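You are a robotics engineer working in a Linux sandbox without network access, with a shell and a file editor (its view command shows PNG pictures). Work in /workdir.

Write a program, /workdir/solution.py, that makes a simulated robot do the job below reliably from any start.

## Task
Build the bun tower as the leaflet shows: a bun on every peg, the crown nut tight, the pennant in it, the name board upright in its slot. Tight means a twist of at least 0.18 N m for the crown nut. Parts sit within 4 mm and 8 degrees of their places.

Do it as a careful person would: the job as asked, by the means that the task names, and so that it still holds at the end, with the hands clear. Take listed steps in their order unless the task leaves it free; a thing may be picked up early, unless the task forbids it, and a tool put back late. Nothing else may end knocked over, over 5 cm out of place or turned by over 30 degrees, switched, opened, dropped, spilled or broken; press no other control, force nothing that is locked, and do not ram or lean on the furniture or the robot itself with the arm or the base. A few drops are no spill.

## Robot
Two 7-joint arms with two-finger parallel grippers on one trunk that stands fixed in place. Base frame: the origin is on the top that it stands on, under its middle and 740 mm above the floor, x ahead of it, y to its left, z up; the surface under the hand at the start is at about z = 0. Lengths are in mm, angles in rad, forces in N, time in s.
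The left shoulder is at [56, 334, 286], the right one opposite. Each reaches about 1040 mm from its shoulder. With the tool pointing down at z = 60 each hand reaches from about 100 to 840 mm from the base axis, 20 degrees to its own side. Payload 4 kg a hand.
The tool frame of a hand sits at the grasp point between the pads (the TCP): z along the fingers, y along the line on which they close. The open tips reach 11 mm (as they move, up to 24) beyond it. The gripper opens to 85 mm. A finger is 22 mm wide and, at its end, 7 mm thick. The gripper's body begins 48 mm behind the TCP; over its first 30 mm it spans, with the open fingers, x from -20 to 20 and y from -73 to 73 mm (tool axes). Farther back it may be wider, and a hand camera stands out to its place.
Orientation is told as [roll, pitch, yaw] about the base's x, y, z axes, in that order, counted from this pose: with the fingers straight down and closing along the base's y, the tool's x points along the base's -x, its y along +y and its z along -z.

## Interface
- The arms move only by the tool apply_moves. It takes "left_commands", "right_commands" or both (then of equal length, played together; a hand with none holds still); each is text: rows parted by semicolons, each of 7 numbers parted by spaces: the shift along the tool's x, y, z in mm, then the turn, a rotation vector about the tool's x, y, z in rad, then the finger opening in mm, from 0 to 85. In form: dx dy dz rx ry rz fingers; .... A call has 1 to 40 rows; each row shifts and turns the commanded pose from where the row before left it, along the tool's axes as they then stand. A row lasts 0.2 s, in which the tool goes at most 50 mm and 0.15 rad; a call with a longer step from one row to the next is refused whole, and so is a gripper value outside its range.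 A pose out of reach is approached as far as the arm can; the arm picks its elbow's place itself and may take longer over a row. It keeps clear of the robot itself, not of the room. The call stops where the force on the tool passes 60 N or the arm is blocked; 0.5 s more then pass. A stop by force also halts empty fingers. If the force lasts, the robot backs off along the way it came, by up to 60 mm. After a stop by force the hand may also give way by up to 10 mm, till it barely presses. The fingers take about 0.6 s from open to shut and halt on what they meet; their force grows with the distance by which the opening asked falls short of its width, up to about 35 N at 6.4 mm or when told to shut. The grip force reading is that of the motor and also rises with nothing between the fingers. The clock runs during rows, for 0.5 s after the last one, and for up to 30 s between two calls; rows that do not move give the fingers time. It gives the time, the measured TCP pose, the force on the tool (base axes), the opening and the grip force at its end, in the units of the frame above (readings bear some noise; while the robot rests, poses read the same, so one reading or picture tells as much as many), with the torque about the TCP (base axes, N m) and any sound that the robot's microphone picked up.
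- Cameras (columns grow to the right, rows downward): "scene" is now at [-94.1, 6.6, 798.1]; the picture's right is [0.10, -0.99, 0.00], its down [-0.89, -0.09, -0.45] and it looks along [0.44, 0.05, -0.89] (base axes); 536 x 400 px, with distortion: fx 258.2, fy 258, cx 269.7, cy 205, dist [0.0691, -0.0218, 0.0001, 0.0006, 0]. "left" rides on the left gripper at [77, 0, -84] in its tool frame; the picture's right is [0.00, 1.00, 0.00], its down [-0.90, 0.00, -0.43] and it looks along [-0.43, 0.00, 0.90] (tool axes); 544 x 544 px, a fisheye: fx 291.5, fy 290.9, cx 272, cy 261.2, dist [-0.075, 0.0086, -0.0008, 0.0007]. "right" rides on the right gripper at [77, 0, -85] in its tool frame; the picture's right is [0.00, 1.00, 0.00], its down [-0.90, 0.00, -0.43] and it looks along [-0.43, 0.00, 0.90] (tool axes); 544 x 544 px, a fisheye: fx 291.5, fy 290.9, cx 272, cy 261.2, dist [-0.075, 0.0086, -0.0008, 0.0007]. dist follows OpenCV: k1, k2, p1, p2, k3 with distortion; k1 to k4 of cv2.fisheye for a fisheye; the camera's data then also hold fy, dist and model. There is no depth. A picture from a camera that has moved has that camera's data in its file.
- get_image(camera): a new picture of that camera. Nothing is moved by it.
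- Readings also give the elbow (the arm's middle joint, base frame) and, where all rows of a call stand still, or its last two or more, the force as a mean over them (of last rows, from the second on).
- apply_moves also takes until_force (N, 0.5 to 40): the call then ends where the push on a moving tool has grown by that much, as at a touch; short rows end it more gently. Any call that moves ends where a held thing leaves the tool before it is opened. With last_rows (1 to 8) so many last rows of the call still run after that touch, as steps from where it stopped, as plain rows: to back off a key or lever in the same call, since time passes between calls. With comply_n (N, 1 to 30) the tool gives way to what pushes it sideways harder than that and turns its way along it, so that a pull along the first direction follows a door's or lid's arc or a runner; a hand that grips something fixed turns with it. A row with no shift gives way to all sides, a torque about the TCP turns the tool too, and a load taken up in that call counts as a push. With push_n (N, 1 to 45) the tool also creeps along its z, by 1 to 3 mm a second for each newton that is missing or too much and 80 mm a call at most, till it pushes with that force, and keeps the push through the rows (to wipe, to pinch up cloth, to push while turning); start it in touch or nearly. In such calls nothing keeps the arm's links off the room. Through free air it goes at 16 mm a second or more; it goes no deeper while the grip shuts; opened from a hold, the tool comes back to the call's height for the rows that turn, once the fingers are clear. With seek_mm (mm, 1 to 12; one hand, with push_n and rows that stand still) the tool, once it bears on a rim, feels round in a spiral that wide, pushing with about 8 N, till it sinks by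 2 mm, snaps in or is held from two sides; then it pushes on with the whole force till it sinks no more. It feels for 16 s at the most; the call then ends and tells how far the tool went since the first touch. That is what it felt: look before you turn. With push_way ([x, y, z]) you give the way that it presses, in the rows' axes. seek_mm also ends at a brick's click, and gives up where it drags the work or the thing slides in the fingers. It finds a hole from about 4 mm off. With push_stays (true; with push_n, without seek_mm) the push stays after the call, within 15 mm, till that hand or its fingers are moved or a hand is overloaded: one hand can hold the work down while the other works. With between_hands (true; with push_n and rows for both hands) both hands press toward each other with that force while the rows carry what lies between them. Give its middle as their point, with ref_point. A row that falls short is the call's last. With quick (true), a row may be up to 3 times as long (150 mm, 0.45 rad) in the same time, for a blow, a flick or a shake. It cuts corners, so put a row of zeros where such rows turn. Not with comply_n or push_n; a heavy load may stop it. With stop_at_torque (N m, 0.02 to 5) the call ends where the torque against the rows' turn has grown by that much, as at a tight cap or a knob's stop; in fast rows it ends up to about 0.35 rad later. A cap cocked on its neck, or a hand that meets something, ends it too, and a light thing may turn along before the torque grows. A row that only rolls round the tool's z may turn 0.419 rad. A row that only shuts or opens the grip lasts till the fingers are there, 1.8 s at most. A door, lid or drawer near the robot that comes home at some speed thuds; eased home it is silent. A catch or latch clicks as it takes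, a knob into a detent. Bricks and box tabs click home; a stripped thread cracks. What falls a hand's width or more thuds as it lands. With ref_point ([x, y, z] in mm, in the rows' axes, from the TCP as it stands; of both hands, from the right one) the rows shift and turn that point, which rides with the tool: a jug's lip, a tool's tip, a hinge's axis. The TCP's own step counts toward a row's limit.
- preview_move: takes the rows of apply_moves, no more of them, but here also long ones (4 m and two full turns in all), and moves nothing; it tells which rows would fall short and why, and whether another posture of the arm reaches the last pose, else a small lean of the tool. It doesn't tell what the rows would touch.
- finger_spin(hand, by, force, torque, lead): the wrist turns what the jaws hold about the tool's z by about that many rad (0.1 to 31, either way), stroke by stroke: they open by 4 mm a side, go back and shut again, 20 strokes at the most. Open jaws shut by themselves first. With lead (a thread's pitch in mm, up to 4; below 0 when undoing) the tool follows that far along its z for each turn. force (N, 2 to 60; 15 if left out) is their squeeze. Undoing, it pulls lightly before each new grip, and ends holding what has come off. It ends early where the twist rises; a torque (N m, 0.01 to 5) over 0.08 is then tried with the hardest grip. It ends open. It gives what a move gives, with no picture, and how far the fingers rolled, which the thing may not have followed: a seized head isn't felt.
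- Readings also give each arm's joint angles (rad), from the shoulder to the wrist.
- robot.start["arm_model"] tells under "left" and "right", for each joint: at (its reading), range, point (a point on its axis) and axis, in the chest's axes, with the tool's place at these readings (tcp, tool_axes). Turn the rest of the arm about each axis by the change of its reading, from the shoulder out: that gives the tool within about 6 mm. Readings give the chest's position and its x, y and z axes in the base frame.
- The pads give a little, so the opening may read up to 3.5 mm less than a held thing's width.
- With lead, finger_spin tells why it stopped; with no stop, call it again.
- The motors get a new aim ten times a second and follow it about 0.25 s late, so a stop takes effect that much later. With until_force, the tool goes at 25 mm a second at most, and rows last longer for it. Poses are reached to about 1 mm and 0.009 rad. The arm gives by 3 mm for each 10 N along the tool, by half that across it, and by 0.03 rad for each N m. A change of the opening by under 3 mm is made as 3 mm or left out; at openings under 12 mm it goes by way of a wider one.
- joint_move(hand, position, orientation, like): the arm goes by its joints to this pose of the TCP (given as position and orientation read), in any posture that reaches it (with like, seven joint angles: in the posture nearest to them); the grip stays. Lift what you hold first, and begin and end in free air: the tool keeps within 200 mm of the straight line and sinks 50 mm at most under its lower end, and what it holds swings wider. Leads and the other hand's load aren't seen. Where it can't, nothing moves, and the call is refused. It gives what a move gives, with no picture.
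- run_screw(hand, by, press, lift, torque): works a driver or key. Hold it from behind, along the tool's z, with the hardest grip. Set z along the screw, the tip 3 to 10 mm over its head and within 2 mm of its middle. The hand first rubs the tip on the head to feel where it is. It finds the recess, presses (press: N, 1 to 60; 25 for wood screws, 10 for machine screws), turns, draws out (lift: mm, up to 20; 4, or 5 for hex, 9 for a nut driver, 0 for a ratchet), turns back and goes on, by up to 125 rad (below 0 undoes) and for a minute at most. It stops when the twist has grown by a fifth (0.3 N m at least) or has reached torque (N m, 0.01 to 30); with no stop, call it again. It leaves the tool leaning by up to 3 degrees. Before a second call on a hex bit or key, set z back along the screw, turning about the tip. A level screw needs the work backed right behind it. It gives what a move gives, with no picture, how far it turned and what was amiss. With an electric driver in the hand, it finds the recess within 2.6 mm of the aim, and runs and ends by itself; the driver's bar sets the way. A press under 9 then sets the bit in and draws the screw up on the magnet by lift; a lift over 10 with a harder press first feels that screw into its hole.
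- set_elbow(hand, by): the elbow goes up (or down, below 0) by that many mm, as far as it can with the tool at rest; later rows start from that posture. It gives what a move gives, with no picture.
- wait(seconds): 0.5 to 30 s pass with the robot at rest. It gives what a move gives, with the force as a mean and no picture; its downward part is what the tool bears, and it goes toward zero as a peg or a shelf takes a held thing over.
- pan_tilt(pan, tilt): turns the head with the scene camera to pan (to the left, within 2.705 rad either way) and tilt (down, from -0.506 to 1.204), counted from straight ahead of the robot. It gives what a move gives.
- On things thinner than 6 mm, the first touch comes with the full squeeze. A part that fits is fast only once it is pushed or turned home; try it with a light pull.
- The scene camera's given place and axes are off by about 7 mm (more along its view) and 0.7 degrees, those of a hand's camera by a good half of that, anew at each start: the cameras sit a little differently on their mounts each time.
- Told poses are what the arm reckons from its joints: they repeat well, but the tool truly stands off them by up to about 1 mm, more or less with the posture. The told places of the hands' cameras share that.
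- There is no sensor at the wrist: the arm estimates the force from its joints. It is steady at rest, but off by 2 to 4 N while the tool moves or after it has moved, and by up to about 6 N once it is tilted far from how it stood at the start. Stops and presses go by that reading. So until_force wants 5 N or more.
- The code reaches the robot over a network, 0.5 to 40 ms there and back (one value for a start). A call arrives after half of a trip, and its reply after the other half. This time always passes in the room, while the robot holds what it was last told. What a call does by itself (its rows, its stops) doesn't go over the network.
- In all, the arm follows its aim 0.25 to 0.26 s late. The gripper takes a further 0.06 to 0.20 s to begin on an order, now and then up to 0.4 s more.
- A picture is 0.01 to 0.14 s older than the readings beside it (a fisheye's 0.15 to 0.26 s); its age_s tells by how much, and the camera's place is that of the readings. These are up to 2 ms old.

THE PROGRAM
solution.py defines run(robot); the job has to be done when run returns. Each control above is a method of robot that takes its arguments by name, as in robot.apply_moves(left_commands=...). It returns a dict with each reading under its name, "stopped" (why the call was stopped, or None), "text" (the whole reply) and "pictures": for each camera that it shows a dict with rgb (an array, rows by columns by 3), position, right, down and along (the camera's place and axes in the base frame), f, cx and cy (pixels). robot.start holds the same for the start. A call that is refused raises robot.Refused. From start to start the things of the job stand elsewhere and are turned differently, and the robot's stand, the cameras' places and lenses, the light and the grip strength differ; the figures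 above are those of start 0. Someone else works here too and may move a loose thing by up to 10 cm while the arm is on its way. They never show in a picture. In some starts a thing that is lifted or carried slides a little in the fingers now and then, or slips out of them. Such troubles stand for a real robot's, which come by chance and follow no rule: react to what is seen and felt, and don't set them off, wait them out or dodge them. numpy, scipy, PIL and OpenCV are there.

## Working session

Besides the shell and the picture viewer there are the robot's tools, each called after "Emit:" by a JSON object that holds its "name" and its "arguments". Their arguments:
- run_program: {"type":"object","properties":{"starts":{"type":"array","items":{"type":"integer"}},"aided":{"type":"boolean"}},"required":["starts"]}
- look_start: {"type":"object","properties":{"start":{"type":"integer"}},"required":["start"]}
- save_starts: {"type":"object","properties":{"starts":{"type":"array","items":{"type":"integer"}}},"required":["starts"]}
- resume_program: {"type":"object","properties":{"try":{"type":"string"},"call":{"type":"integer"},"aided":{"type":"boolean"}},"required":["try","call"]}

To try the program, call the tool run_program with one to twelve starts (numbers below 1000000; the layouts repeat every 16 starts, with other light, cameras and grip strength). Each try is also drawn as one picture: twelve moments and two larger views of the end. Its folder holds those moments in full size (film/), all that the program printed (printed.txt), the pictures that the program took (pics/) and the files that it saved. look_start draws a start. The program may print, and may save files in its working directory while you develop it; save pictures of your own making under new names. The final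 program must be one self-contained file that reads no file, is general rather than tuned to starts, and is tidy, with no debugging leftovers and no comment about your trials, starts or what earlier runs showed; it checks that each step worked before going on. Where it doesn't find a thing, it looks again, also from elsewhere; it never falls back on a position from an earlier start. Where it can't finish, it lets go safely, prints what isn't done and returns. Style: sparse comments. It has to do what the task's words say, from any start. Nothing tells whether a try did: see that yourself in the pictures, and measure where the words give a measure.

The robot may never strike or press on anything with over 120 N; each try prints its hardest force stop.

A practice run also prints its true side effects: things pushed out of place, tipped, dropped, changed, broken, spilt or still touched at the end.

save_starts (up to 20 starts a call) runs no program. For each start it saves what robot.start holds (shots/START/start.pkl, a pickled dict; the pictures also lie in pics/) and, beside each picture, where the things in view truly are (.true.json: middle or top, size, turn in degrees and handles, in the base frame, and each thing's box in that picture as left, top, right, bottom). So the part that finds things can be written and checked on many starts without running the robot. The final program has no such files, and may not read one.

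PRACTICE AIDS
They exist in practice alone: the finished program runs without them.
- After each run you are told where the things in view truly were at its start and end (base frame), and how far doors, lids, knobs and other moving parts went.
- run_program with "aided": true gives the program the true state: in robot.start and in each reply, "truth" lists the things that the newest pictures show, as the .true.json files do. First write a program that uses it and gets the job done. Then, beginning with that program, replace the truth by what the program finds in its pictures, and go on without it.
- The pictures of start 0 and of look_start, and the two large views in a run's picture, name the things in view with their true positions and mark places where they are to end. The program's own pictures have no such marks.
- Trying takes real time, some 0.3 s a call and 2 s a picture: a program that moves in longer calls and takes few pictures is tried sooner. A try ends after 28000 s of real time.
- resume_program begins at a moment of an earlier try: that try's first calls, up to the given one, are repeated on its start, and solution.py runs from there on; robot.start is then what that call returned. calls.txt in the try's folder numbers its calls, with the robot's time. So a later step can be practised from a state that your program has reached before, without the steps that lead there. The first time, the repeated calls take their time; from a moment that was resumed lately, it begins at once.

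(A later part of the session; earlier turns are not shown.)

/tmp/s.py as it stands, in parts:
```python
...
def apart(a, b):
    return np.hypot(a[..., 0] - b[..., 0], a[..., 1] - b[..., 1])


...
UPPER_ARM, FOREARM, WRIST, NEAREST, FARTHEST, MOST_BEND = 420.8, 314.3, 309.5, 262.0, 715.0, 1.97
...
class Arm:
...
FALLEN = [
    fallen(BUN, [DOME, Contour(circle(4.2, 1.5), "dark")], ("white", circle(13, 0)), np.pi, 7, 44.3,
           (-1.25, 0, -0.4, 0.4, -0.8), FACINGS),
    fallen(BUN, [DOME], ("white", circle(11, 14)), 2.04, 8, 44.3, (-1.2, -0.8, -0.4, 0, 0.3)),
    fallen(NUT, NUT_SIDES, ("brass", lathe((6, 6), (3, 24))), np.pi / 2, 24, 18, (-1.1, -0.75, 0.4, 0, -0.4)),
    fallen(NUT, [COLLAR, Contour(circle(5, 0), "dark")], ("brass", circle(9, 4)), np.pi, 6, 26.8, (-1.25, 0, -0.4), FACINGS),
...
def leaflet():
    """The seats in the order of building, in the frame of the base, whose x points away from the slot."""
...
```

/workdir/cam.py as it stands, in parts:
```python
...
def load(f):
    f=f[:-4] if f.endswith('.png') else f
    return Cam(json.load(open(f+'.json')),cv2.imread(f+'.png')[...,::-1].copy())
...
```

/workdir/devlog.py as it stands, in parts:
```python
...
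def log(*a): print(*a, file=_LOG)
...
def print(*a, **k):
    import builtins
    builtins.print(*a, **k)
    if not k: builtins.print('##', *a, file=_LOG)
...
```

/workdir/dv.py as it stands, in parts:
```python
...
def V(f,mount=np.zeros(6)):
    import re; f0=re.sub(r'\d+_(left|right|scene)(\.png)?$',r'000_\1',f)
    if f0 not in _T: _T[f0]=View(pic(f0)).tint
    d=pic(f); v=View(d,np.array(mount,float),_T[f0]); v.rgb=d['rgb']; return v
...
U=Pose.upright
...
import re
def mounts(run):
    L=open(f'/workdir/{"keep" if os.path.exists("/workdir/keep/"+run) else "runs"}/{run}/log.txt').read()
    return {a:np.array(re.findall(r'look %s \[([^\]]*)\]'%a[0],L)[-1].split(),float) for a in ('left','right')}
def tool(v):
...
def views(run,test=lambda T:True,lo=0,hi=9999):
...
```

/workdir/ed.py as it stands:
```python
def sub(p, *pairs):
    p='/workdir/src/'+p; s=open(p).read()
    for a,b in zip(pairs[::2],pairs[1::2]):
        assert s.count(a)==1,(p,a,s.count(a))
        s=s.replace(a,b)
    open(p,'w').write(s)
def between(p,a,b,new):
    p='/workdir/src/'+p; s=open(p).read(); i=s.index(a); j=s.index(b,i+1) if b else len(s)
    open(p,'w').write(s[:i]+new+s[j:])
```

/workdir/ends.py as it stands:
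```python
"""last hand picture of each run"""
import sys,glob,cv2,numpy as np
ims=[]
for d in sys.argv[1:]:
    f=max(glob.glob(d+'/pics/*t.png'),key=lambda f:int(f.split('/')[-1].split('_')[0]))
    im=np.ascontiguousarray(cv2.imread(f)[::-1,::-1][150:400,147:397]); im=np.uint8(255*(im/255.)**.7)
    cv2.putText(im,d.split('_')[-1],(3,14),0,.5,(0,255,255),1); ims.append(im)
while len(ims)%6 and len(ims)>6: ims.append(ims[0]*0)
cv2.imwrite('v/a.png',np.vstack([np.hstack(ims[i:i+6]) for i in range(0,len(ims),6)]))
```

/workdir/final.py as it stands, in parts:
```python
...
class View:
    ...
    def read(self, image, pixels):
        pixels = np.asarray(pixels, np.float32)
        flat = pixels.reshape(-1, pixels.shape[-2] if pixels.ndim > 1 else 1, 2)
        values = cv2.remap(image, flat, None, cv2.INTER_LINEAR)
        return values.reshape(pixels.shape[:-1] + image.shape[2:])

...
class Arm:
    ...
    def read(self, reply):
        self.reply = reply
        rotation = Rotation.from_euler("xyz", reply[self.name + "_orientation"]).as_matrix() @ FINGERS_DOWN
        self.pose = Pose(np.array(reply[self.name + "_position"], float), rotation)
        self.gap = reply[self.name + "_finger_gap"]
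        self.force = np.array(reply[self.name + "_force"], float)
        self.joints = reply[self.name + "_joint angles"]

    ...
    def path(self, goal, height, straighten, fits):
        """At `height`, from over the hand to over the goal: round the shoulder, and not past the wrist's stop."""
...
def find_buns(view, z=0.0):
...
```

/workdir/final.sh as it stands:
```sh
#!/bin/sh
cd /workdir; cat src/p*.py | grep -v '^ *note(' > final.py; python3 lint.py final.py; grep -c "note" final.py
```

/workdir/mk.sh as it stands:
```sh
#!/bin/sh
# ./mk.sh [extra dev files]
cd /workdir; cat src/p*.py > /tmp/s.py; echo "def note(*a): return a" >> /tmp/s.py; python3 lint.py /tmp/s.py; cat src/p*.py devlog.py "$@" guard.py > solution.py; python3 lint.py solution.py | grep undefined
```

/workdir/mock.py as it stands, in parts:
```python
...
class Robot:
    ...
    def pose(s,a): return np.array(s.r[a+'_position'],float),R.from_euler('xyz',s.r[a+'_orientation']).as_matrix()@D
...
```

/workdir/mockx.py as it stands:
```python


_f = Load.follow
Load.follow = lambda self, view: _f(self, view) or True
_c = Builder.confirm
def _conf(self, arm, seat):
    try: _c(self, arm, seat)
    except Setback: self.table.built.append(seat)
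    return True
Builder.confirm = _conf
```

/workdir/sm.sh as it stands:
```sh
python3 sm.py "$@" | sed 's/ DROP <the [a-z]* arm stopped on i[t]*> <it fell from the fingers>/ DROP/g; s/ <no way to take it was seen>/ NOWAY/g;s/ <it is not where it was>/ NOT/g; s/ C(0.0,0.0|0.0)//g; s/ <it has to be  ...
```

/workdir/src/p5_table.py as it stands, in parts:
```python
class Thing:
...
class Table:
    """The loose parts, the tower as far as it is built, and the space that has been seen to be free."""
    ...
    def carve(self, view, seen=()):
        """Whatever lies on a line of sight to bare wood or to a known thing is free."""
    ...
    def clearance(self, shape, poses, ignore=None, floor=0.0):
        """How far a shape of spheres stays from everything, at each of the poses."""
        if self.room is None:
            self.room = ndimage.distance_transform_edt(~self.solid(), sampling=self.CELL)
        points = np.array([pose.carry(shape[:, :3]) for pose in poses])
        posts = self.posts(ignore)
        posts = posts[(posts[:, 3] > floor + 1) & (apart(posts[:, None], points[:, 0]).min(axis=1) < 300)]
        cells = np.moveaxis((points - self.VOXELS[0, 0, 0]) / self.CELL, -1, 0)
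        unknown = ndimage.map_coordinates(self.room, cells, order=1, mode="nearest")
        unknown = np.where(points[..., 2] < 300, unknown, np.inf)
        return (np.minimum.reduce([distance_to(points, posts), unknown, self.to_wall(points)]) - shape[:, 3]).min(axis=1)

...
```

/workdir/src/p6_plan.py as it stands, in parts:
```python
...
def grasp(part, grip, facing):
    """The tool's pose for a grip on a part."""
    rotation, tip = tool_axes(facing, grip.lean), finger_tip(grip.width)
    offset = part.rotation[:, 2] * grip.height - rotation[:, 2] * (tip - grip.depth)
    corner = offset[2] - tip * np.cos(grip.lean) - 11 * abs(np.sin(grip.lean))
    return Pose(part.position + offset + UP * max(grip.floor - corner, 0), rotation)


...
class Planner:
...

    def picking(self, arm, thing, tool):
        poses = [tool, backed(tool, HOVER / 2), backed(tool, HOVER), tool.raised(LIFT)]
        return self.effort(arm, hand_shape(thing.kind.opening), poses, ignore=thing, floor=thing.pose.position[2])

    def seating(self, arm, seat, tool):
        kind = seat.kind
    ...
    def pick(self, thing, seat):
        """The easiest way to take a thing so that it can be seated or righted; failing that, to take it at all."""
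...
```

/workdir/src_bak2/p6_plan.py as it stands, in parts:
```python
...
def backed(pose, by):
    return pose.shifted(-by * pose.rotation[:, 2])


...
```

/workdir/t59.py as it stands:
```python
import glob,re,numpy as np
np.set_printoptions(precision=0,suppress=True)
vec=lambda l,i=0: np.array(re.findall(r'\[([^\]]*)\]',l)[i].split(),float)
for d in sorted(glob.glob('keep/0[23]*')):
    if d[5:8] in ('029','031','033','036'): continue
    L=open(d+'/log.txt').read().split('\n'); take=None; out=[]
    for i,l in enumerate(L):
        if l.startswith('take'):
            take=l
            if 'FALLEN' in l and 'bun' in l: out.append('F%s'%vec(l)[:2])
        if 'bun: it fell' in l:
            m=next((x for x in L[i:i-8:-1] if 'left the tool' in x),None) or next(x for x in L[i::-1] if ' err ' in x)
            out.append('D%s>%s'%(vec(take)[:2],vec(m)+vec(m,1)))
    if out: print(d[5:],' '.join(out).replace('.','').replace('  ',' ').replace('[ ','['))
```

```bash
cd /workdir; cp -r runs/038_* keep/; sh sm.sh runs/038_*; python3 ends.py runs/038_*; python3 t59.py | grep 038_; grep -h -B2 "arm stopped on its way" runs/038_start8[34]/log.txt | cut -c1-250
```

```text
038_start76  | bun:l . | bun:l . | bun:r . | bun:l . C(-3.0,-1.9|1.0) | bun:l0.25 H(-0.7,0.5,-3.2|-0,-0,-0|0.64) 7 . C(-2.0,-1.2|0.71) | wid:r0.45 t7.5 76 . | bun:l . | bun:r . | bun:l MISS | bun:l . C(2.0,-1.7|1.0) | bun:l0.6 H(-0.0,0.0,-2.3|-189,2,-0|0.79) . | sma:r t-6.9 . | bun:r0.45 8 . | bun:r H(-0.3,0.1,2.9|0,-0,0|0.79) . | bun:l . | cro:l . sp206 sp204 sp200 sp200 | pen:r . | nam:l0.2 . C(-1.5,-1.6|0.66) <## The bun tower is built.>
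038_start80  UNWIND | bun:l 8 . | bun:l . | bun:l . | bun:l 8 8 S . | bun:l 7 . | wid:r0.45 t-0.0 . | bun:l . | bun:l . | bun:l . | bun:r-0.25 . | sma:r CREEP CREEP t-4.3 . | bun:l0.25 . . | bun:l-0.25 . | bun:l0.45 . | cro:l . sp206 sp204 sp201 sp201 | pen:r . | nam:l0.2 . <## The bun tower is built.>
038_start81  | bun:l . | bun:l . | bun:l . | bun:l NOT | bun:l . C(-2.7,-1.6|0.87) | bun:l 7 . C(-3.5,-1.6|0.87) | wid:r0.45 t-0.9 114 113 112 112 S . | bun:l . q-5 | bun:r . | bun:l . | bun:r-0.25 CREEP . | sma:r t-5.6 . | bun:l . | bun:r-0.25 . | bun:r . | cro:r NOT | cro:r0.65 DOWN | cro:l . sp206 sp204 sp202 sp200 | pen:r . | nam:r DOWN | nam:l0.1 13 12 . . C(-1.2,-1.0|0.36) <## The bun tower is built.>
038_start82  | bun:l . | bun:l . | bun:l . | bun:l 8 . | bun:l 9 . | wid:r0.45 t6.5 . . | bun:r-0.25 . | bun:l . | bun:r . | bun:r-0.25 . | sma:r t0.4 . | bun:l . | bun:l . | bun:l . | cro:r0.5 DOWN | cro:l . sp206 sp202 sp201 | pen:r . | nam:l0.35 . C(-2.9,0.2|0.61) c0.49 <## The bun tower is built.>
038_start83  | bun:r . | bun:l . | bun:l . | bun:l . | bun:r-0.25 . | wid:r0.45 t-8.4 . | bun:r . | bun:l . | bun:l . | bun:r-0.25 . | sma:r t5.8 . | bun:l . | bun:l . | bun:l <the left arm stopped on it> <it fell from the fingers> | bun:l-1.25F180 <the left arm stopped on it> | bun:r-1.25F180 DOWN | bun:l . q4 | cro:r0.3 <it did not come up> <it fell from the fingers> | cro:r0.3 DOWN | cro:l . sp206 sp204 sp201 | pen:r . . | nam:l0.1 . C(-0.2,0.5|0.46) <## The bun tower is built.>
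038_start84  | bun:l . | bun:l 7 . | bun:l MISS | bun:l . | bun:l . | bun:l 8 8 . | wid:r0.45 t-9.2 . | bun:l . | bun:r . | bun:l H(0.1,-0.2,2.5|-0,-0,0|0.79) . | bun:r . | sma:r t5.9 . | bun:r0.25 . | bun:l0.25 . | bun:r-0.25 . UNWIND | cro:r0.5 DOWN | cro:l <the left arm stopped on it> <it fell from the fingers> | cro:l H(-0.0,0.3,0.4|21,30,-0|0.64) . sp206 sp203 sp201 sp201 | pen:r . . | nam:l0.2 . C(-1.9,-1.7|0.33) <## The bun tower is built.>
038_start83 D[458 338]>[457 243 238] F[463 265] F[463 265]
clear
  583 l [ 188.1 -100.9  220.8] err [269.2 343.6  17.2] [   3   -7 1648] F [0.  0.8 0.4] g 2.4 q 0.6 1.1 0.4  heard: thud | stopped in row 8 (left hand): the held thing left the tool; the commanded pose is now the measured one
## bun: the left arm stopped on its way
--
  622 l [423.5 195.2  50.7] err [ 3.  -4.9 24.4] [-85  19   8] F [-2.4 -2.4  2. ] g 62.1 q 0.4 1.1 -2.7  the left wrist leant on something, up to 39 N | hardest press of base, trunk or arm so far: 36 N | stops so far: 1 | stopped in row 5 (left hand)
  624 l [423.5 195.2 170.3] err [-0.4  0.8 -0.5] [0 4 0] F [-1.  -1.4  1.1] g 62.1 q 0.4 1.0 -2.3  the left wrist leant on something, up to 7 N | hardest press of base, trunk or arm so far: 36 N | stops so far: 1
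## bun: the left arm stopped on its way
--
clear
  724 l [380.9 -49.5 267.5] err [-163.7   39.7 -132.9] [ -3  -1 -44] F [-3.5  0.1  0.8] g 0.0 q -0.8 0.8 -0.9  stopped in row 4 (left hand): the held thing left the tool; the commanded pose is now the measured one
## crown nut: the left arm stopped on its way
```

View /workdir/v/a.png

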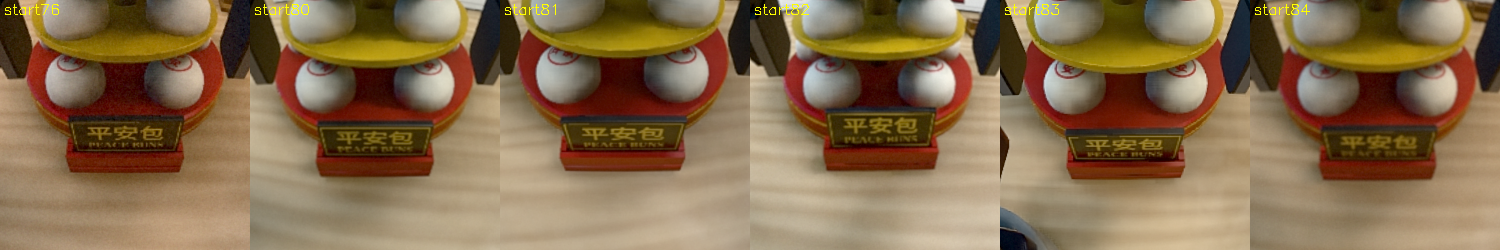

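```bash
cd /workdir; grep -h -B14 -A3 "wrist leant on something, up to 39" runs/038_start83/log.txt | cut -c1-150; grep -h -B12 -A1 "right arm stopped on its way" keep/037_start99/log.txt | cut -c1-270 | grep "take\|stopped"; grep -l "leant\|hardest press" keep/0*/log.txt
```

```text
elbow 33 True [0.77, 0.377, 0.759, 1.785, -0.29, 1.091, -1.794] None
clear
  605 l [413.2 194.7 210.2] err [-0.1 -0.5  0.3] [-2  6  0] F [ 0.8 -0.5  0.5] g 84.8 q -0.1 0.9 1.5  
  look l [-1.8  6.4  1.8  1.4  5.5  7.7] bun(463.4,265.0) cro(243.2,490.9) 0
take bun [463.4 265.    0. ] left -1.25 1.05 5.1 FALLEN 180
clear
  609 l [376.5 175.4 210.2] err [ 0.1 -0.1  0.3] [1 4 1] F [0.3 0.  0.9] g 62.1 q -0.0 1.0 1.2  
  611 l [346.3 116.9 210.2] err [ 0.4 -0.4  0.2] [-1  7  6] F [-0.3  0.4  0.5] g 62.1 q -0.0 1.0 0.8  
  612 l [363.7  58.4 210.2] err [ 0.4 -0.1 -0.2] [4 5 2] F [1.5 0.  0.4] g 62.1 q 0.0 0.9 0.3  
  614 l [413.8  35.6 210.2] err [ 0.2 -0.7  0.1] [ 0  5 -1] F [ 0.2 -1.4  1.1] g 62.1 q 0.2 0.7 -0.3  
  615 l [460.8  65.  210.2] err [ 0.  -0.6  0. ] [0 0 0] F [ 0.9 -0.8  0.3] g 62.1 q 0.5 0.7 -1.0  
  617 l [465.8 134.6 210.2] err [0.2 0.3 0.4] [1 2 3] F [-1.4 -1.9 -0.7] g 62.1 q 0.8 0.8 -1.6  
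  618 l [423.5 195.2 210.2] err [-0.7  0.1  0.5] [ 3 -1  3] F [ 0.1 -2.2  0.5] g 62.1 q 0.9 1.0 -1.9  
elbow 29 True [1.141, 0.457, 0.386, 1.908, 0.583, 1.087, -2.18] None
  622 l [423.5 195.2  50.7] err [ 3.  -4.9 24.4] [-85  19   8] F [-2.4 -2.4  2. ] g 62.1 q 0.4 1.1 -2.7  the left wrist leant on something, up to 39 N
  624 l [423.5 195.2 170.3] err [-0.4  0.8 -0.5] [0 4 0] F [-1.  -1.4  1.1] g 62.1 q 0.4 1.0 -2.3  the left wrist leant on something, up to 7 N | hard
## bun: the left arm stopped on its way
take bun [463.4 265.    0. ] right -1.25 0.27 5.4 FALLEN 180
## bun: the right arm stopped on its way
take bun [463.2 103.    0. ] left -1.25 -1.56 5.3 FALLEN 179
keep/038_start83/log.txt
```

```bash
cd /workdir; grep -h -B4 -A1 "right arm stopped on its way" keep/037_start99/log.txt | cut -c1-270; grep -h "^take.*FALLEN" keep/037_start99/log.txt; cat keep/03[4578]*/log.txt | grep -o "q [-0-9. ]* [A-Za-z].*" | sed 's/^q [-0-9. ]*//; s/[0-9.-]\+/N/g; s/left\|right/X/g' | tr '|' '\n' | sed 's/^ *//; s/ *$//' | cut -c1-140 | sort | uniq -c | sort -rn | head -20
```

```text
  775 r [393.  142.3 349.3] err [ 0.2  1.  -0.7] [0 2 0] F [-1.4  0.   1. ] g 62.5 q 0.5 1.6 -1.6  
  778 r [393.  142.3 178.7] err [-0.2  0.6 -0.1] [-4 -1 -3] F [-2.4  0.7  0.4] g 62.5 q 0.5 1.3 -2.0  
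  781 r [393.  142.3  50.7] err [-0.1  0.3 31.7] [25 54 -1] F [-2.2 -0.5  0.5] g 62.5 q -0.2 1.7 -2.5  right hand out of reach, approached as far as the arm can: row 3 (row 3: the arm would meet the robot's body; short by 32.0 mm and 0.052 rad)
  784 r [393.  142.3 178.7] err [-0.6 -0.3 -0.8] [ 2 -7  1] F [-1.7  1.4  0.7] g 62.5 q -0.3 1.7 -2.3  
## bun: the right arm stopped on its way
take bun [463.2 103.    0. ] left -1.25 -1.56 5.3 FALLEN 179
take bun [463.2 103.    0. ] right -1.25 -0.51 5.1 FALLEN 179
take bun [463.2 103.    0. ] left -1.25 -1.56 5.3 FALLEN 179
take bun [361.2  42.6   0. ] left -1.25 -1.82 5.1 FALLEN 179
    509 stopped in row N (X hand): TOUCH
    135 stops so far: N
    135 hardest press of base, trunk or arm so far: N N
     25 stopped in row N (X hand): the held thing X the tool; the commanded pose is now the measured one
     12 heard: thud
     11 SEEK the X tool went since the first touch: [N, N, N]
      8 stopped in row N (X hand): it sank and bears again, or is held from two sides; the commanded pose is now the measured one
      2 the X wrist leant on something, up to N N
      2 X hand out of reach, approached as far as the arm can: row N (row N: joint N at its end (N is at the shoulder); short by N mm and N rad)
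      1 stopped in row N (X hand): the arm was blocked (hand on something outside); the commanded pose is now the measured one
      1 X hand out of reach, approached as far as the arm can: row N (row N: the arm would meet the robot's body; short by N mm and N rad)
      1 X hand out of reach, approached as far as the arm can: row N (row N: the arm would meet the other arm; short by N mm and N rad)
```

```bash
cd /workdir; python3 - <<'E'
from ed import *
sub('p5_table.py','''        posts = posts[(posts[:, 3] > floor + 1) & (apart(posts[:, None], points[:, 0]).min(axis=1) < 300)]
''','''        nearest = np.clip(posts[:, :3], points.min(axis=(0, 1)), points.max(axis=(0, 1)))
        posts = posts[(posts[:, 3] > floor + 1) & (apart(posts, nearest) < 200)]
''')
sub('p6_plan.py','''    def picking(self, arm, thing, tool):
''','''    def picking(self, arm, thing, tool):
        wrist = backed(tool, WRIST).position
        if wrist[2] < 230 and apart(wrist, self.table.base.position) < 150:  # no room for the forearm
            return np.inf
''')
E
cat > t60.py <<'E'
from dv import *
import time
run='038_start83'
class Rb: start=pickle.load(open('shots/3/start.pkl','rb'))
arms=[Arm(Rb,'left'),Arm(Rb,'right')]
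T=Table(); T.carve(V(f'/workdir/keep/{run}/pics/000_scene.png'))
for v in itertools.islice(views(run,lambda T:T.position[2]>200),40): T.carve(v)
T.base=U((206,-65,0),np.radians(6)); S=list(leaflet()); T.built=S[:13]
P=Planner(T,arms)
for p in [(463,265),(463,103),(361,43),(300,150),(250,100),(200,250),(400,-100),(500,0),(330,380)]:
    t=time.time(); k=P.pick(Thing(FALLEN[0],U((*p,0))),S[13])
    g=k and grasp(k.thing.pose,k.grip,k.facing)
    print(p,k and (k.arm.name,k.grip.lean,round(k.effort,1),[int(apart(backed(g,WRIST+h).position,T.base.position)) for h in (0,70)]),round(time.time()-t,1))
E
python3 t60.py
```

```text
(463, 265) ('left', -1.25, np.float64(5.2), [180, 163]) 0.3
(463, 103) ('right', -1.25, np.float64(5.3), [250, 284]) 0.2
(361, 43) ('left', -1.25, np.float64(5.2), [485, 551]) 0.2
(300, 150) ('right', -1.25, np.float64(5.6), [253, 301]) 0.2
(250, 100) ('left', -1.25, np.float64(5.2), [463, 528]) 0.2
(200, 250) ('right', -1.25, np.float64(5.1), [232, 263]) 0.1
(400, -100) ('left', -1.25, np.float64(5.5), [378, 437]) 0.2
(500, 0) ('left', -0.8, np.float64(16.2), [69, 22]) 0.1
(330, 380) ('left', -1.25, np.float64(5.2), [251, 236]) 0.1
```

```bash
cd /workdir
./mk.sh mockx.py; timeout 280 python3 mock.py 038_start80 120 | tail -3; tail -1 /tmp/mock/log.txt; ./final.sh; cp final.py solution.py; timeout 250 python3 mock.py 038_start80 90 | tail -3; grep -n '#\|"""' solution.py | cut -c1-135; grep -n "open(\|truth\|note\|log(" solution.py | grep -v "is_open\|np.log" ; md5sum solution.py
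```

```text
unused globals []
long lines [] lines 1717
The bun tower is built.
mem 321 cpu 89
unused globals []
long lines [] lines 1702
0
wide tier: it has shifted in the fingers
wide tier: it has shifted in the fingers
enough
1:"""Build the bun tower: buns and tiers in the leaflet's order, then crown nut, pennant and name board."""
76:    """One picture with its camera; colours are scaled so that the table's wood reads (1, 1, 1).
78:    tint: the wood's red over its blue in this camera; if not given, it is read off the table before the robot."""
161:    """Evenly spaced points on the silhouette of a convex body, and their outward normals in the picture."""
178:# kind "step": the field is higher inside the silhouette than outside; "line": it peaks on it
213:    """Pull a body's contours onto the picture; gives its pose and the share of the contours that match.
215:    slack: how far the body may shift along the axes, and turn about them at its height `pivot`."""
249:EASY_LEAN = 0.7  # leaning farther, the hand drags the elbow down and may flip the wrist
250:# The mast with its foot and the arms' pedestals, as upright cylinders (x, y, radius, top).
257:    """A step went wrong in a way that is worth a fresh look and another try."""
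261:    """The job cannot be completed."""
265:    """Fingers down, the camera on the side `facing`, the wrist leaning to that side by `lean`."""
284:    """The straight ways from a pose on through others, in steps that a row can take."""
299:    """Spheres (x, y, z, radius) in the tool's frame that cover the hand, its camera and the wrist."""
331:        """The wrist's azimuth and distance from the shoulder's axis, and the hand's turn against that azimuth."""
336:        """The wrist's distance from the shoulder and the forearm's slope, with the elbow up."""
347:        # Wherever the elbow goes, the wrist stays bent by off_line - crook; straight, it could flip.
365:        """Go through the poses in straight lines; False if the arm was stopped or fell short."""
382:        """Follow a route, halting now and then to raise the elbow if the hand leans far at one of its ends."""
392:        """Go back by two steps of a route that was broken off."""
407:        """Undo a sideways lean of the elbow, but not all of it where its highest place is behind the shoulder."""
417:        """Take the plain posture at a station near the shoulder; a flipped wrist is first straightened and rolled."""
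435:        """Turn the nut; gives how far that takes it down its thread, and whether it ended at the full twist."""
442:        """At `height`, from over the hand to over the goal: round the shoulder, and not past the wrist's stop."""
476:# A part's own frame has its origin in the middle of its underside and z up.
477:# body: upright cylinders (x, y, radius, top). entry: how far it slides onto its seat.
478:# turns: how many headings are alike, of the FACINGS that are tried. patch: a colour and points that show it.
479:# sides: from how many facings it can be gripped. part, lie: for a fallen part, its usual kind and how that lies.
483:# The pads meet the part at `height`, `depth` from their ends, and stay above `floor`.
540:    """A part on its side or head, its top toward x, as a kind whose origin lies under the place to grip it."""
572:    """The seats in the order of building, in the frame of the base, whose x points away from the slot."""
589:    """A grid of places at height z under the camera, and where each of them is in the picture."""
604:    """The best local maxima of a score, as places on the table."""
622:    """The upright pose near a place at which probes (colour, weight, points) score highest."""
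647:    """The turn, of up to `span`, that lays a deck's bare pegs on those in the picture; None if they don't show."""
668:    """How far a deck is turned from a pose, by its bare pegs and by the buns on the others."""
694:    """The base at a place, turned so that its slot lies where the picture has it, and how well that matches."""
748:    """How well a kind's outline stands out of the picture, at the best of a few shifts from a pose."""
763:    """A fallen part near a pose; it is taken to rest on something only where lying flat fits worse."""
789:    """Whether a part's outline shows where it would if the part stood at a pose."""
801:    """How a hand's camera really sits, from the rays along which it saw things that stayed put."""
829:        """Take a sighting in; False if it has the thing lying another way than a better one had."""
841:        """Whether the thing is in a close picture, if not by the search of the whole picture, then by its outline."""
868:    """The loose parts, the tower as far as it is built, and the space that has been seen to be free."""
886:        """Whatever lies on a line of sight to bare wood or to a known thing is free."""
909:        """Normals and distances of three lines that run closely along the far edge of the table."""
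916:        """Voxels that were in sight more than once, never proved free, and stand on others like them."""
926:        """Places on the table with room for a disc, and by how much each was not seen to be bare of late."""
934:        """Update everything from the picture of an empty hand; gives the things seen, with their poses in it."""
952:        """Sightings of the mislaid kind of part where it may have fallen: on the table or on the top deck."""
1009:        """Measure the top deck anew, if it shows well enough, and move the whole tower with it."""
1039:        """How far a shape of spheres stays from everything, at each of the poses."""
1058:RELAY = 12.0  # the effort of setting a part down on the way and taking it anew
1062:    """The tool's pose for a grip on a part."""
1070:    """A held part brought as nearly upright as the hand can lean: the table under it, in the tool's frame, and its tilt."""
1079:    """Let go with less tilt than this, a part comes to stand on its foot."""
1084:    """Whether a part, taken as it is, sits in the fingers exactly enough to be seated."""
1089:    """Small spheres that fill a part's outline."""
1099:        """How awkward it is to go through the poses; infinite if they cannot be used."""
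1114:        if wrist[2] < 230 and apart(wrist, self.table.base.position) < 150:  # no room for the forearm
1128:        """The effort of going on from a grip on a fallen part."""
1138:        """The easiest way to take a thing so that it can be seated or righted; failing that, to take it at all."""
1156:        """Which of its equal headings a held part is best seated in; None if it has to be set down first."""
1163:        """A tool pose that sets a held part down on bare table, from where it can be taken on toward its seat."""
1179:        """An arm and a pose from which its camera looks at a place, from about the side `facing`."""
1189:        """The lowest path to the goal that keeps well clear of everything, else the best one, and whether it is clear."""
1209:        return steps(arm.aim, [poses[0], *poses, poses[-1], goal]), clear  # a halt at a corner keeps it from being cut
1212:        """A level path with its first stretch lowered as far as there is ample room: what is carried low lands softly."""
1224:    """A part in a hand; `hold` is its pose in the tool's frame."""
1238:        """The part's pose in the tool's frame; it is taken to have tipped only where a mere slide fits worse."""
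1246:        """Take up any slide in the fingers; False if the part no longer sits where it can be seated."""
1260:        """The kind as which the part is set down, and its hold as such: upright where it will stand, else as it lay."""
1272:    # (azimuth, distance from the shoulder, turn of the hand), mirrored for the left arm
1304:        """One more step toward having a part on its seat; True once it is there."""
1318:    # Moving and looking
1374:        """Look from a pose; None if it cannot be reached."""
1383:        """Look at a place from three sides in turn."""
1410:        # Start afresh, now that it is known how the cameras sit.
1427:        """Look at the places in turn till one more part of a kind is known, however it lies."""
1437:        """The loose things of a kind; if none is known, look all over the table."""
1449:    # Taking a part
1464:            # What seems to be in the way may only be space that has not been seen yet.
1513:        """Find a part that has left the fingers; True if it dropped onto its seat."""
1528:    # Seating a part
1556:        """Straight down till the part bears, slowly where it enters and where it lands; gives the height left."""
1567:        """Bring the held part over its seat, making up for what the arm falls short by."""
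1575:        """Lower again and again, giving way sideways, while the part still sinks; gives the height left."""
1595:        """Try the board at small steps round the slot; feeling for it would tip the board in the fingers."""
1607:        """A tier turns freely on the rod: take it by the bun just set to where the leaflet has it."""
1626:        """Set the held part on the table, or the pennant back into its rack; gives the place."""
1658:        """Spin the nut down its thread; True once it bears the full twist, and not from a jam on the way."""
d6727919f930f543f85f9055f7c70758  solution.py
```

Emit:
{"name": "run_program", "arguments": {"starts": [122,123,124,125,126,127]}}

```text
start 122: the program ran to its end; ended at 1384 s after 457 calls; force stops 0; side effects: none; picture: runs/039_start122/film.png
truly, at the start (base frame, mm): bun tower base middle [368.0, -92.0, 92.0], turned -84.0 degrees; wide tower tier middle [248.0, -292.0, 26.0], turned 96.0 degrees; small tower tier middle [489.0, -465.0, 26.0], turned -131.0 degrees; model bun middle [412.0, 212.0, 16.0], turned 34.0 degrees; model bun middle [315.0, 319.0, 16.0], turned 90.0 degrees; model bun middle [94.0, 200.0, 16.0], turned 26.0 degrees; model bun middle [147.0, -14.0, 16.0], turned -85.0 degrees; model bun middle [123.0, 87.0, 16.0], turned 17.0 degrees; model bun middle [384.0, 105.0, 16.0], turned 9.0 degrees; model bun middle [220.0, 37.0, 16.0], turned 144.0 degrees; model bun middle [213.0, 196.0, 16.0], turned -150.0 degrees; model bun middle [582.0, 264.0, 16.0], turned 114.0 degrees; model bun middle [151.0, 290.0, 16.0], turned -100.0 degrees; model bun middle [530.0, 182.0, 16.0], turned 19.0 degrees; model bun middle [452.0, 336.0, 16.0], turned -136.0 degrees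; pennant middle [515.0, -318.0, 43.0], turned 39.0 degrees
truly, at the end (base frame, mm): bun tower base middle [365.0, -88.0, 92.0], turned -82.0 degrees; wide tower tier middle [376.0, -87.0, 96.0], turned 98.0 degrees; small tower tier middle [376.0, -87.0, 148.0], turned -80.0 degrees; model bun middle [330.0, -131.0, 40.0], turned -49.0 degrees; model bun middle [415.0, -81.0, 144.0], turned -25.0 degrees; model bun middle [346.0, -128.0, 92.0], turned -26.0 degrees; model bun middle [319.0, -56.0, 40.0], turned -105.0 degrees; model bun middle [404.0, -144.0, 40.0], turned -124.0 degrees; model bun middle [439.0, -78.0, 40.0], turned 34.0 degrees; model bun middle [387.0, -24.0, 40.0], turned -163.0 degrees; model bun middle [336.0, -56.0, 92.0], turned 144.0 degrees; model bun middle [418.0, -117.0, 92.0], turned 92.0 degrees; model bun middle [362.0, -125.0, 144.0], turned -18.0 degrees; model bun middle [407.0, -46.0, 92.0], turned 29.0 degrees; model bun middle [350.0, -57.0, 144.0], turned 167.0 degrees; pennant middle [379.0, -109.0, 223.0], turned -83.0 degrees
bun: it is not where it was
bun: it is not where it was
bun: it is not where it was
bun: it is not where it was
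bun: it is not where it was
bun: it is not where it was
bun: it is not where it was
bun: it is not where it was
bun: it is not where it was
bun: it is not where it was
bun: it is not where it was
bun: it is not where it was
bun: it is not where it was
bun: it is not where it was
The bun tower is built.

start 123: the program ran to its end; ended at 1654 s after 590 calls; force stops 0; side effects: none; picture: runs/039_start123/film.png
truly, at the start (base frame, mm): bun tower base middle [365.0, -80.0, 92.0], turned -96.0 degrees; wide tower tier middle [304.0, -276.0, 26.0], turned -91.0 degrees; small tower tier middle [336.0, -474.0, 26.0], turned -14.0 degrees; model bun middle [468.0, 224.0, 16.0], turned 100.0 degrees; model bun middle [400.0, 314.0, 16.0], turned -49.0 degrees; model bun middle [557.0, 400.0, 16.0], turned -89.0 degrees; model bun middle [210.0, 345.0, 16.0], turned -178.0 degrees; model bun middle [379.0, 88.0, 16.0], turned -30.0 degrees; model bun middle [282.0, 224.0, 16.0], turned -109.0 degrees; model bun middle [316.0, 298.0, 16.0], turned -143.0 degrees; model bun middle [539.0, 229.0, 16.0], turned -5.0 degrees; model bun middle [218.0, 147.0, 16.0], turned -95.0 degrees; model bun middle [243.0, 74.0, 16.0], turned -114.0 degrees; model bun middle [167.0, -4.0, 16.0], turned 129.0 degrees; model bun middle [336.0, 430.0, 16.0], turned -2.0 degrees; pennant middle [447.0, -329.0, 43.0], turned 0.0 degrees
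truly, at the end (base frame, mm): bun tower base middle [365.0, -80.0, 92.0], turned -96.0 degrees; wide tower tier middle [375.0, -81.0, 96.0], turned 85.0 degrees; small tower tier middle [375.0, -81.0, 148.0], turned 22.0 degrees; model bun middle [319.0, -113.0, 40.0], turned -10.0 degrees; model bun middle [341.0, -43.0, 92.0], turned -128.0 degrees; model bun middle [350.0, -113.0, 144.0], turned -123.0 degrees; model bun middle [408.0, -121.0, 92.0], turned 130.0 degrees; model bun middle [439.0, -88.0, 40.0], turned -21.0 degrees; model bun middle [335.0, -115.0, 92.0], turned -179.0 degrees; model bun middle [414.0, -48.0, 92.0], turned -134.0 degrees; model bun middle [388.0, -144.0, 40.0], turned -72.0 degrees; model bun middle [360.0, -45.0, 144.0], turned -2.0 degrees; model bun middle [402.0, -23.0, 40.0], turned -120.0 degrees; model bun middle [327.0, -38.0, 40.0], turned -28.0 degrees; model bun middle [415.0, -86.0, 144.0], turned -131.0 degrees; pennant middle [373.0, -103.0, 224.0], turned -96.0 degrees
bun: the right arm stopped on its way
bun: it fell from the fingers
bun: it is not where it was
wide tier: it has shifted in the fingers
bun: the left arm stopped on its way
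bun: it fell from the fingers
bun: it did not come up
bun: it fell from the fingers
bun: the left arm stopped on its way
bun: it fell from the fingers
bun: the left arm stopped on its way
bun: it fell from the fingers
The bun tower is built.

start 124: the program ran to its end; ended at 940 s after 327 calls; force stops 0; side effects: none; picture: runs/039_start124/film.png
truly, at the start (base frame, mm): bun tower base middle [311.0, -61.0, 92.0], turned -92.0 degrees; wide tower tier middle [295.0, -255.0, 26.0], turned -91.0 degrees; small tower tier middle [396.0, -438.0, 26.0], turned 144.0 degrees; model bun middle [188.0, 117.0, 16.0], turned 36.0 degrees; model bun middle [329.0, 307.0, 16.0], turned -107.0 degrees; model bun middle [529.0, 259.0, 16.0], turned -12.0 degrees; model bun middle [60.0, 241.0, 16.0], turned -63.0 degrees; model bun middle [302.0, 116.0, 16.0], turned 159.0 degrees; model bun middle [247.0, 210.0, 16.0], turned -119.0 degrees; model bun middle [422.0, 183.0, 16.0], turned -19.0 degrees; model bun middle [159.0, 332.0, 16.0], turned 170.0 degrees; model bun middle [463.0, 22.0, 16.0], turned -16.0 degrees; model bun middle [491.0, 194.0, 16.0], turned -175.0 degrees; model bun middle [497.0, 393.0, 16.0], turned 136.0 degrees; model bun middle [89.0, 125.0, 16.0], turned -118.0 degrees; pennant middle [467.0, -318.0, 43.0], turned -12.0 degrees
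truly, at the end (base frame, mm): bun tower base middle [309.0, -62.0, 92.0], turned -92.0 degrees; wide tower tier middle [319.0, -63.0, 96.0], turned -92.0 degrees; small tower tier middle [319.0, -63.0, 148.0], turned -91.0 degrees; model bun middle [269.0, -23.0, 40.0], turned 153.0 degrees; model bun middle [284.0, -26.0, 92.0], turned 175.0 degrees; model bun middle [282.0, -98.0, 92.0], turned -103.0 degrees; model bun middle [300.0, -28.0, 144.0], turned 103.0 degrees; model bun middle [342.0, -2.0, 40.0], turned 141.0 degrees; model bun middle [337.0, -124.0, 40.0], turned -167.0 degrees; model bun middle [266.0, -99.0, 40.0], turned -126.0 degrees; model bun middle [354.0, -100.0, 92.0], turned 137.0 degrees; model bun middle [383.0, -65.0, 40.0], turned 100.0 degrees; model bun middle [356.0, -29.0, 92.0], turned 168.0 degrees; model bun middle [299.0, -97.0, 144.0], turned 89.0 degrees; model bun middle [359.0, -64.0, 144.0], turned 166.0 degrees; pennant middle [318.0, -83.0, 225.0], turned -94.0 degrees
The bun tower is built.

start 125: the program ran to its end; ended at 986 s after 327 calls; force stops 0; side effects: none; picture: runs/039_start125/film.png
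truly, at the start (base frame, mm): bun tower base middle [382.0, -78.0, 92.0], turned -84.0 degrees; wide tower tier middle [253.0, -343.0, 26.0], turned 92.0 degrees; small tower tier middle [482.0, -526.0, 26.0], turned -106.0 degrees; model bun middle [152.0, -129.0, 16.0], turned 36.0 degrees; model bun middle [200.0, 145.0, 16.0], turned 156.0 degrees; model bun middle [304.0, 62.0, 16.0], turned -90.0 degrees; model bun middle [405.0, 321.0, 16.0], turned 96.0 degrees; model bun middle [482.0, 82.0, 16.0], turned -177.0 degrees; model bun middle [197.0, 223.0, 16.0], turned -139.0 degrees; model bun middle [200.0, 306.0, 16.0], turned -21.0 degrees; model bun middle [462.0, 194.0, 16.0], turned -44.0 degrees; model bun middle [380.0, 96.0, 16.0], turned 135.0 degrees; model bun middle [637.0, 199.0, 16.0], turned 85.0 degrees; model bun middle [226.0, 56.0, 16.0], turned -62.0 degrees; model bun middle [292.0, 146.0, 16.0], turned 109.0 degrees; pennant middle [485.0, -376.0, 43.0], turned 34.0 degrees
truly, at the end (base frame, mm): bun tower base middle [381.0, -78.0, 92.0], turned -84.0 degrees; wide tower tier middle [392.0, -77.0, 96.0], turned -174.0 degrees; small tower tier middle [391.0, -78.0, 148.0], turned -85.0 degrees; model bun middle [417.0, -136.0, 40.0], turned -2.0 degrees; model bun middle [360.0, -116.0, 92.0], turned 87.0 degrees; model bun middle [455.0, -71.0, 40.0], turned -85.0 degrees; model bun middle [431.0, -74.0, 144.0], turned 90.0 degrees; model bun middle [335.0, -45.0, 40.0], turned 175.0 degrees; model bun middle [432.0, -110.0, 92.0], turned -118.0 degrees; model bun middle [368.0, -45.0, 144.0], turned 178.0 degrees; model bun middle [352.0, -45.0, 92.0], turned -98.0 degrees; model bun middle [374.0, -114.0, 144.0], turned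 -149.0 degrees; model bun middle [344.0, -120.0, 40.0], turned -99.0 degrees; pennant middle [392.0, -99.0, 224.0], turned -86.0 degrees; name board middle [287.0, -87.0, 30.0], turned 96.0 degrees; crown nut middle [391.0, -77.0, 190.0], turned 33.0 degrees
bun: it has to be taken another way
The bun tower is built.

start 126: the program ran to its end; ended at 971 s after 350 calls; force stops 0; side effects: none; picture: runs/039_start126/film.png
truly, at the start (base frame, mm): bun tower base middle [409.0, -69.0, 92.0], turned -93.0 degrees; wide tower tier middle [315.0, -270.0, 26.0], turned -87.0 degrees; small tower tier middle [463.0, -420.0, 26.0], turned 93.0 degrees; model bun middle [282.0, 80.0, 16.0], turned -120.0 degrees; model bun middle [37.0, 153.0, 16.0], turned -67.0 degrees; model bun middle [188.0, -138.0, 16.0], turned -51.0 degrees; model bun middle [363.0, 285.0, 16.0], turned -11.0 degrees; model bun middle [156.0, 166.0, 16.0], turned -57.0 degrees; model bun middle [453.0, 164.0, 16.0], turned -65.0 degrees; model bun middle [234.0, 214.0, 16.0], turned -178.0 degrees; model bun middle [209.0, 343.0, 16.0], turned 139.0 degrees; model bun middle [351.0, 178.0, 16.0], turned 146.0 degrees; model bun middle [610.0, 261.0, 16.0], turned 141.0 degrees; model bun middle [527.0, 282.0, 16.0], turned -126.0 degrees; model bun middle [513.0, 367.0, 16.0], turned 43.0 degrees; pennant middle [464.0, -314.0, 43.0], turned -6.0 degrees
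truly, at the end (base frame, mm): bun tower base middle [408.0, -66.0, 92.0], turned -92.0 degrees; wide tower tier middle [418.0, -66.0, 96.0], turned 177.0 degrees; small tower tier middle [418.0, -66.0, 148.0], turned 147.0 degrees; model bun middle [482.0, -69.0, 40.0], turned -123.0 degrees; model bun middle [397.0, -100.0, 144.0], turned -129.0 degrees; model bun middle [368.0, -26.0, 40.0], turned -159.0 degrees; model bun middle [384.0, -28.0, 92.0], turned -74.0 degrees; model bun middle [456.0, -31.0, 92.0], turned -104.0 degrees; model bun middle [435.0, -128.0, 40.0], turned 179.0 degrees; model bun middle [400.0, -31.0, 144.0], turned 121.0 degrees; model bun middle [365.0, -102.0, 40.0], turned 98.0 degrees; model bun middle [458.0, -68.0, 144.0], turned -43.0 degrees; model bun middle [381.0, -100.0, 92.0], turned -174.0 degrees; model bun middle [452.0, -103.0, 92.0], turned -10.0 degrees; pennant middle [416.0, -89.0, 224.0], turned -95.0 degrees; name board middle [314.0, -61.0, 30.0], turned 87.0 degrees
bun: it did not go in
bun: it did not go in
The bun tower is built.

start 127: the program ran to its end; ended at 1488 s after 554 calls; force stops 0; side effects: none; picture: runs/039_start127/film.png
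truly, at the start (base frame, mm): bun tower base middle [273.0, -572.0, 92.0], turned -90.0 degrees; wide tower tier middle [43.0, -778.0, 26.0], turned 4.0 degrees; small tower tier middle [291.0, -926.0, 26.0], turned -16.0 degrees; model bun middle [36.0, -579.0, 16.0], turned -157.0 degrees; model bun middle [5.0, -156.0, 16.0], turned -37.0 degrees; model bun middle [443.0, -318.0, 16.0], turned 77.0 degrees; model bun middle [456.0, -200.0, 16.0], turned 7.0 degrees; model bun middle [164.0, -404.0, 16.0], turned -24.0 degrees; model bun middle [307.0, -389.0, 16.0], turned 89.0 degrees; model bun middle [205.0, -264.0, 16.0], turned -50.0 degrees; model bun middle [170.0, -177.0, 16.0], turned -118.0 degrees; model bun middle [236.0, -83.0, 16.0], turned 86.0 degrees; model bun middle [341.0, -122.0, 16.0], turned -54.0 degrees; model bun middle [4.0, -498.0, 16.0], turned 139.0 degrees; model bun middle [315.0, -310.0, 16.0], turned -148.0 degrees; pennant middle [290.0, -807.0, 43.0], turned 16.0 degrees
truly, at the end (base frame, mm): bun tower base middle [272.0, -572.0, 92.0], turned -90.0 degrees; wide tower tier middle [282.0, -573.0, 96.0], turned 1.0 degrees; small tower tier middle [282.0, -573.0, 148.0], turned 31.0 degrees; model bun middle [303.0, -511.0, 40.0], turned -82.0 degrees; model bun middle [263.0, -608.0, 144.0], turned 160.0 degrees; model bun middle [231.0, -610.0, 40.0], turned -28.0 degrees; model bun middle [320.0, -608.0, 92.0], turned -52.0 degrees; model bun middle [247.0, -610.0, 92.0], turned -127.0 degrees; model bun middle [347.0, -572.0, 40.0], turned -136.0 degrees; model bun middle [303.0, -633.0, 40.0], turned -140.0 degrees; model bun middle [245.0, -537.0, 92.0], turned 17.0 degrees; model bun middle [262.0, -539.0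, 144.0], turned -4.0 degrees; model bun middle [322.0, -573.0, 144.0], turned -121.0 degrees; model bun middle [230.0, -535.0, 40.0], turned 111.0 degrees; model bun middle [318.0, -536.0, 92.0], turned -120.0 degrees; pennant middle [283.0, -594.0, 224.0], turned -88.0 degrees
bun: it is not where it was
bun: it is not where it was
bun: it is not where it was
bun: it is not where it was
bun: it is not where it was
bun: it is not where it was
bun: it is not where it was
bun: it is not where it was
bun: it is not where it was
bun: it is not where it was
bun: it is not where it was
bun: it is not where it was
bun: it is not where it was
bun: it is not where it was
bun: it is not where it was
bun: it is not where it was
bun: it is not where it was
bun: it is not where it was
The bun tower is built.
```

```bash
cd /workdir; cp -r runs/039_* keep/; python3 ends.py runs/039_*; cp v/a.png v/b.png; python3 - <<'E'
s=open('/workdir/dv.py').read()
s=s.replace("def mounts(run):\n","def mounts(run):\n    if not os.path.exists(f'/workdir/keep/{run}/log.txt'): return {a:np.zeros(6) for a in ('left','right')}\n")
open('/workdir/dv.py','w').write(s)
E
cat > t61.py <<'E'
from dv import *
import sys
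for run in sys.argv[1:]:
    print(run,end=': ')
    for v in views(run,lambda T:T.position[2]<100):
        n=[s for s in find_buns(v) if apart(s.pose.position,v.T.position)<50]
        print(v.k,v.T.position.round().astype(int).tolist(),'%.2f'%v.tint,len(n),end=' | ') if v.T.position[2]>60 else print('G',end=' | ')
    print()
E
python3 t61.py 039_start122 039_start127 | tr -d ','
```

```text
039_start122: 56 [383 105 94] 1.57 1 | G | 73 [218 38 94] 1.57 1 | G | 92 [145 -14 95] 1.57 1 | G | 108 [413 211 96] 1.57 1 | G | 128 [123 89 95] 1.68 1 | G | G | 162 [529 202 95] 1.57 1 | G | 181 [213 197 97] 1.68 1 | G | 197 [112 188 96] 1.68 1 | G | 213 [582 263 94] 1.57 1 | G | G | 247 [327 299 95] 1.57 1 | G | 263 [454 334 93] 1.57 1 | G | 280 [188 282 90] 1.68 0 | 294 [191 281 92] 1.68 0 | 302 [435 -831 91] 1.68 0 | 313 [188 270 91] 1.68 0 | 324 [193 283 92] 1.68 0 | 336 [192 283 92] 1.68 0 | 348 [192 284 92] 1.68 1 | 360 [194 284 92] 1.68 0 | 372 [194 285 93] 1.68 0 | 379 [456 -814 95] 1.68 0 | 390 [190 280 92] 1.68 0 | 401 [190 280 92] 1.68 0 | 413 [191 281 92] 1.68 0 | 425 [192 282 92] 1.68 0 | 436 [192 283 92] 1.68 1 | G | 452 [330 -474 97] 1.68 0 | G | 484 [498 -331 87] 1.68 0 | G | 
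039_start127: 55 [311 -410 96] 1.56 1 | G | 74 [214 -402 86] 1.56 0 | 78 [51 -595 95] 1.56 1 | G | 94 [214 -401 86] 1.56 0 | 96 [348 -288 92] 1.56 0 | 98 [-4 -534 92] 1.56 1 | G | 115 [444 -318 96] 1.56 1 | G | 131 [242 -252 90] 1.56 1 | G | G | 167 [328 -294 94] 1.56 1 | G | 183 [178 -158 96] 1.56 1 | G | 200 [201 -413 92] 1.56 1 | G | 215 [454 -197 97] 1.56 1 | G | G | 245 [339 -121 96] 1.56 1 | G | 261 [236 -81 98] 1.56 1 | G | 276 [31 -127 91] 1.56 0 | 292 [30 -127 89] 1.56 0 | 308 [31 -127 90] 1.56 0 | 326 [30 -127 90] 1.56 0 | 342 [30 -128 89] 1.56 0 | 362 [33 -129 90] 1.56 0 | 382 [32 -128 89] 1.56 0 | 399 [30 -128 91] 1.56 0 | 415 [30 -128 91] 1.56 0 | 431 [32 -127 92] 1.56 0 | 447 [30 -126 91] 1.56 0 | 463 [32 -127 92] 1.56 0 | 479 [31 -126 92] 1.56 0 | 494 [31 -126 91] 1.56 0 | 515 [31 -127 91] 1.56 0 | 535 [32 -127 91] 1.56 1 | G | 550 [122 -973 98] 1.56 0 | G | 581 [274 -810 88] 1.56 0 | G | 
```

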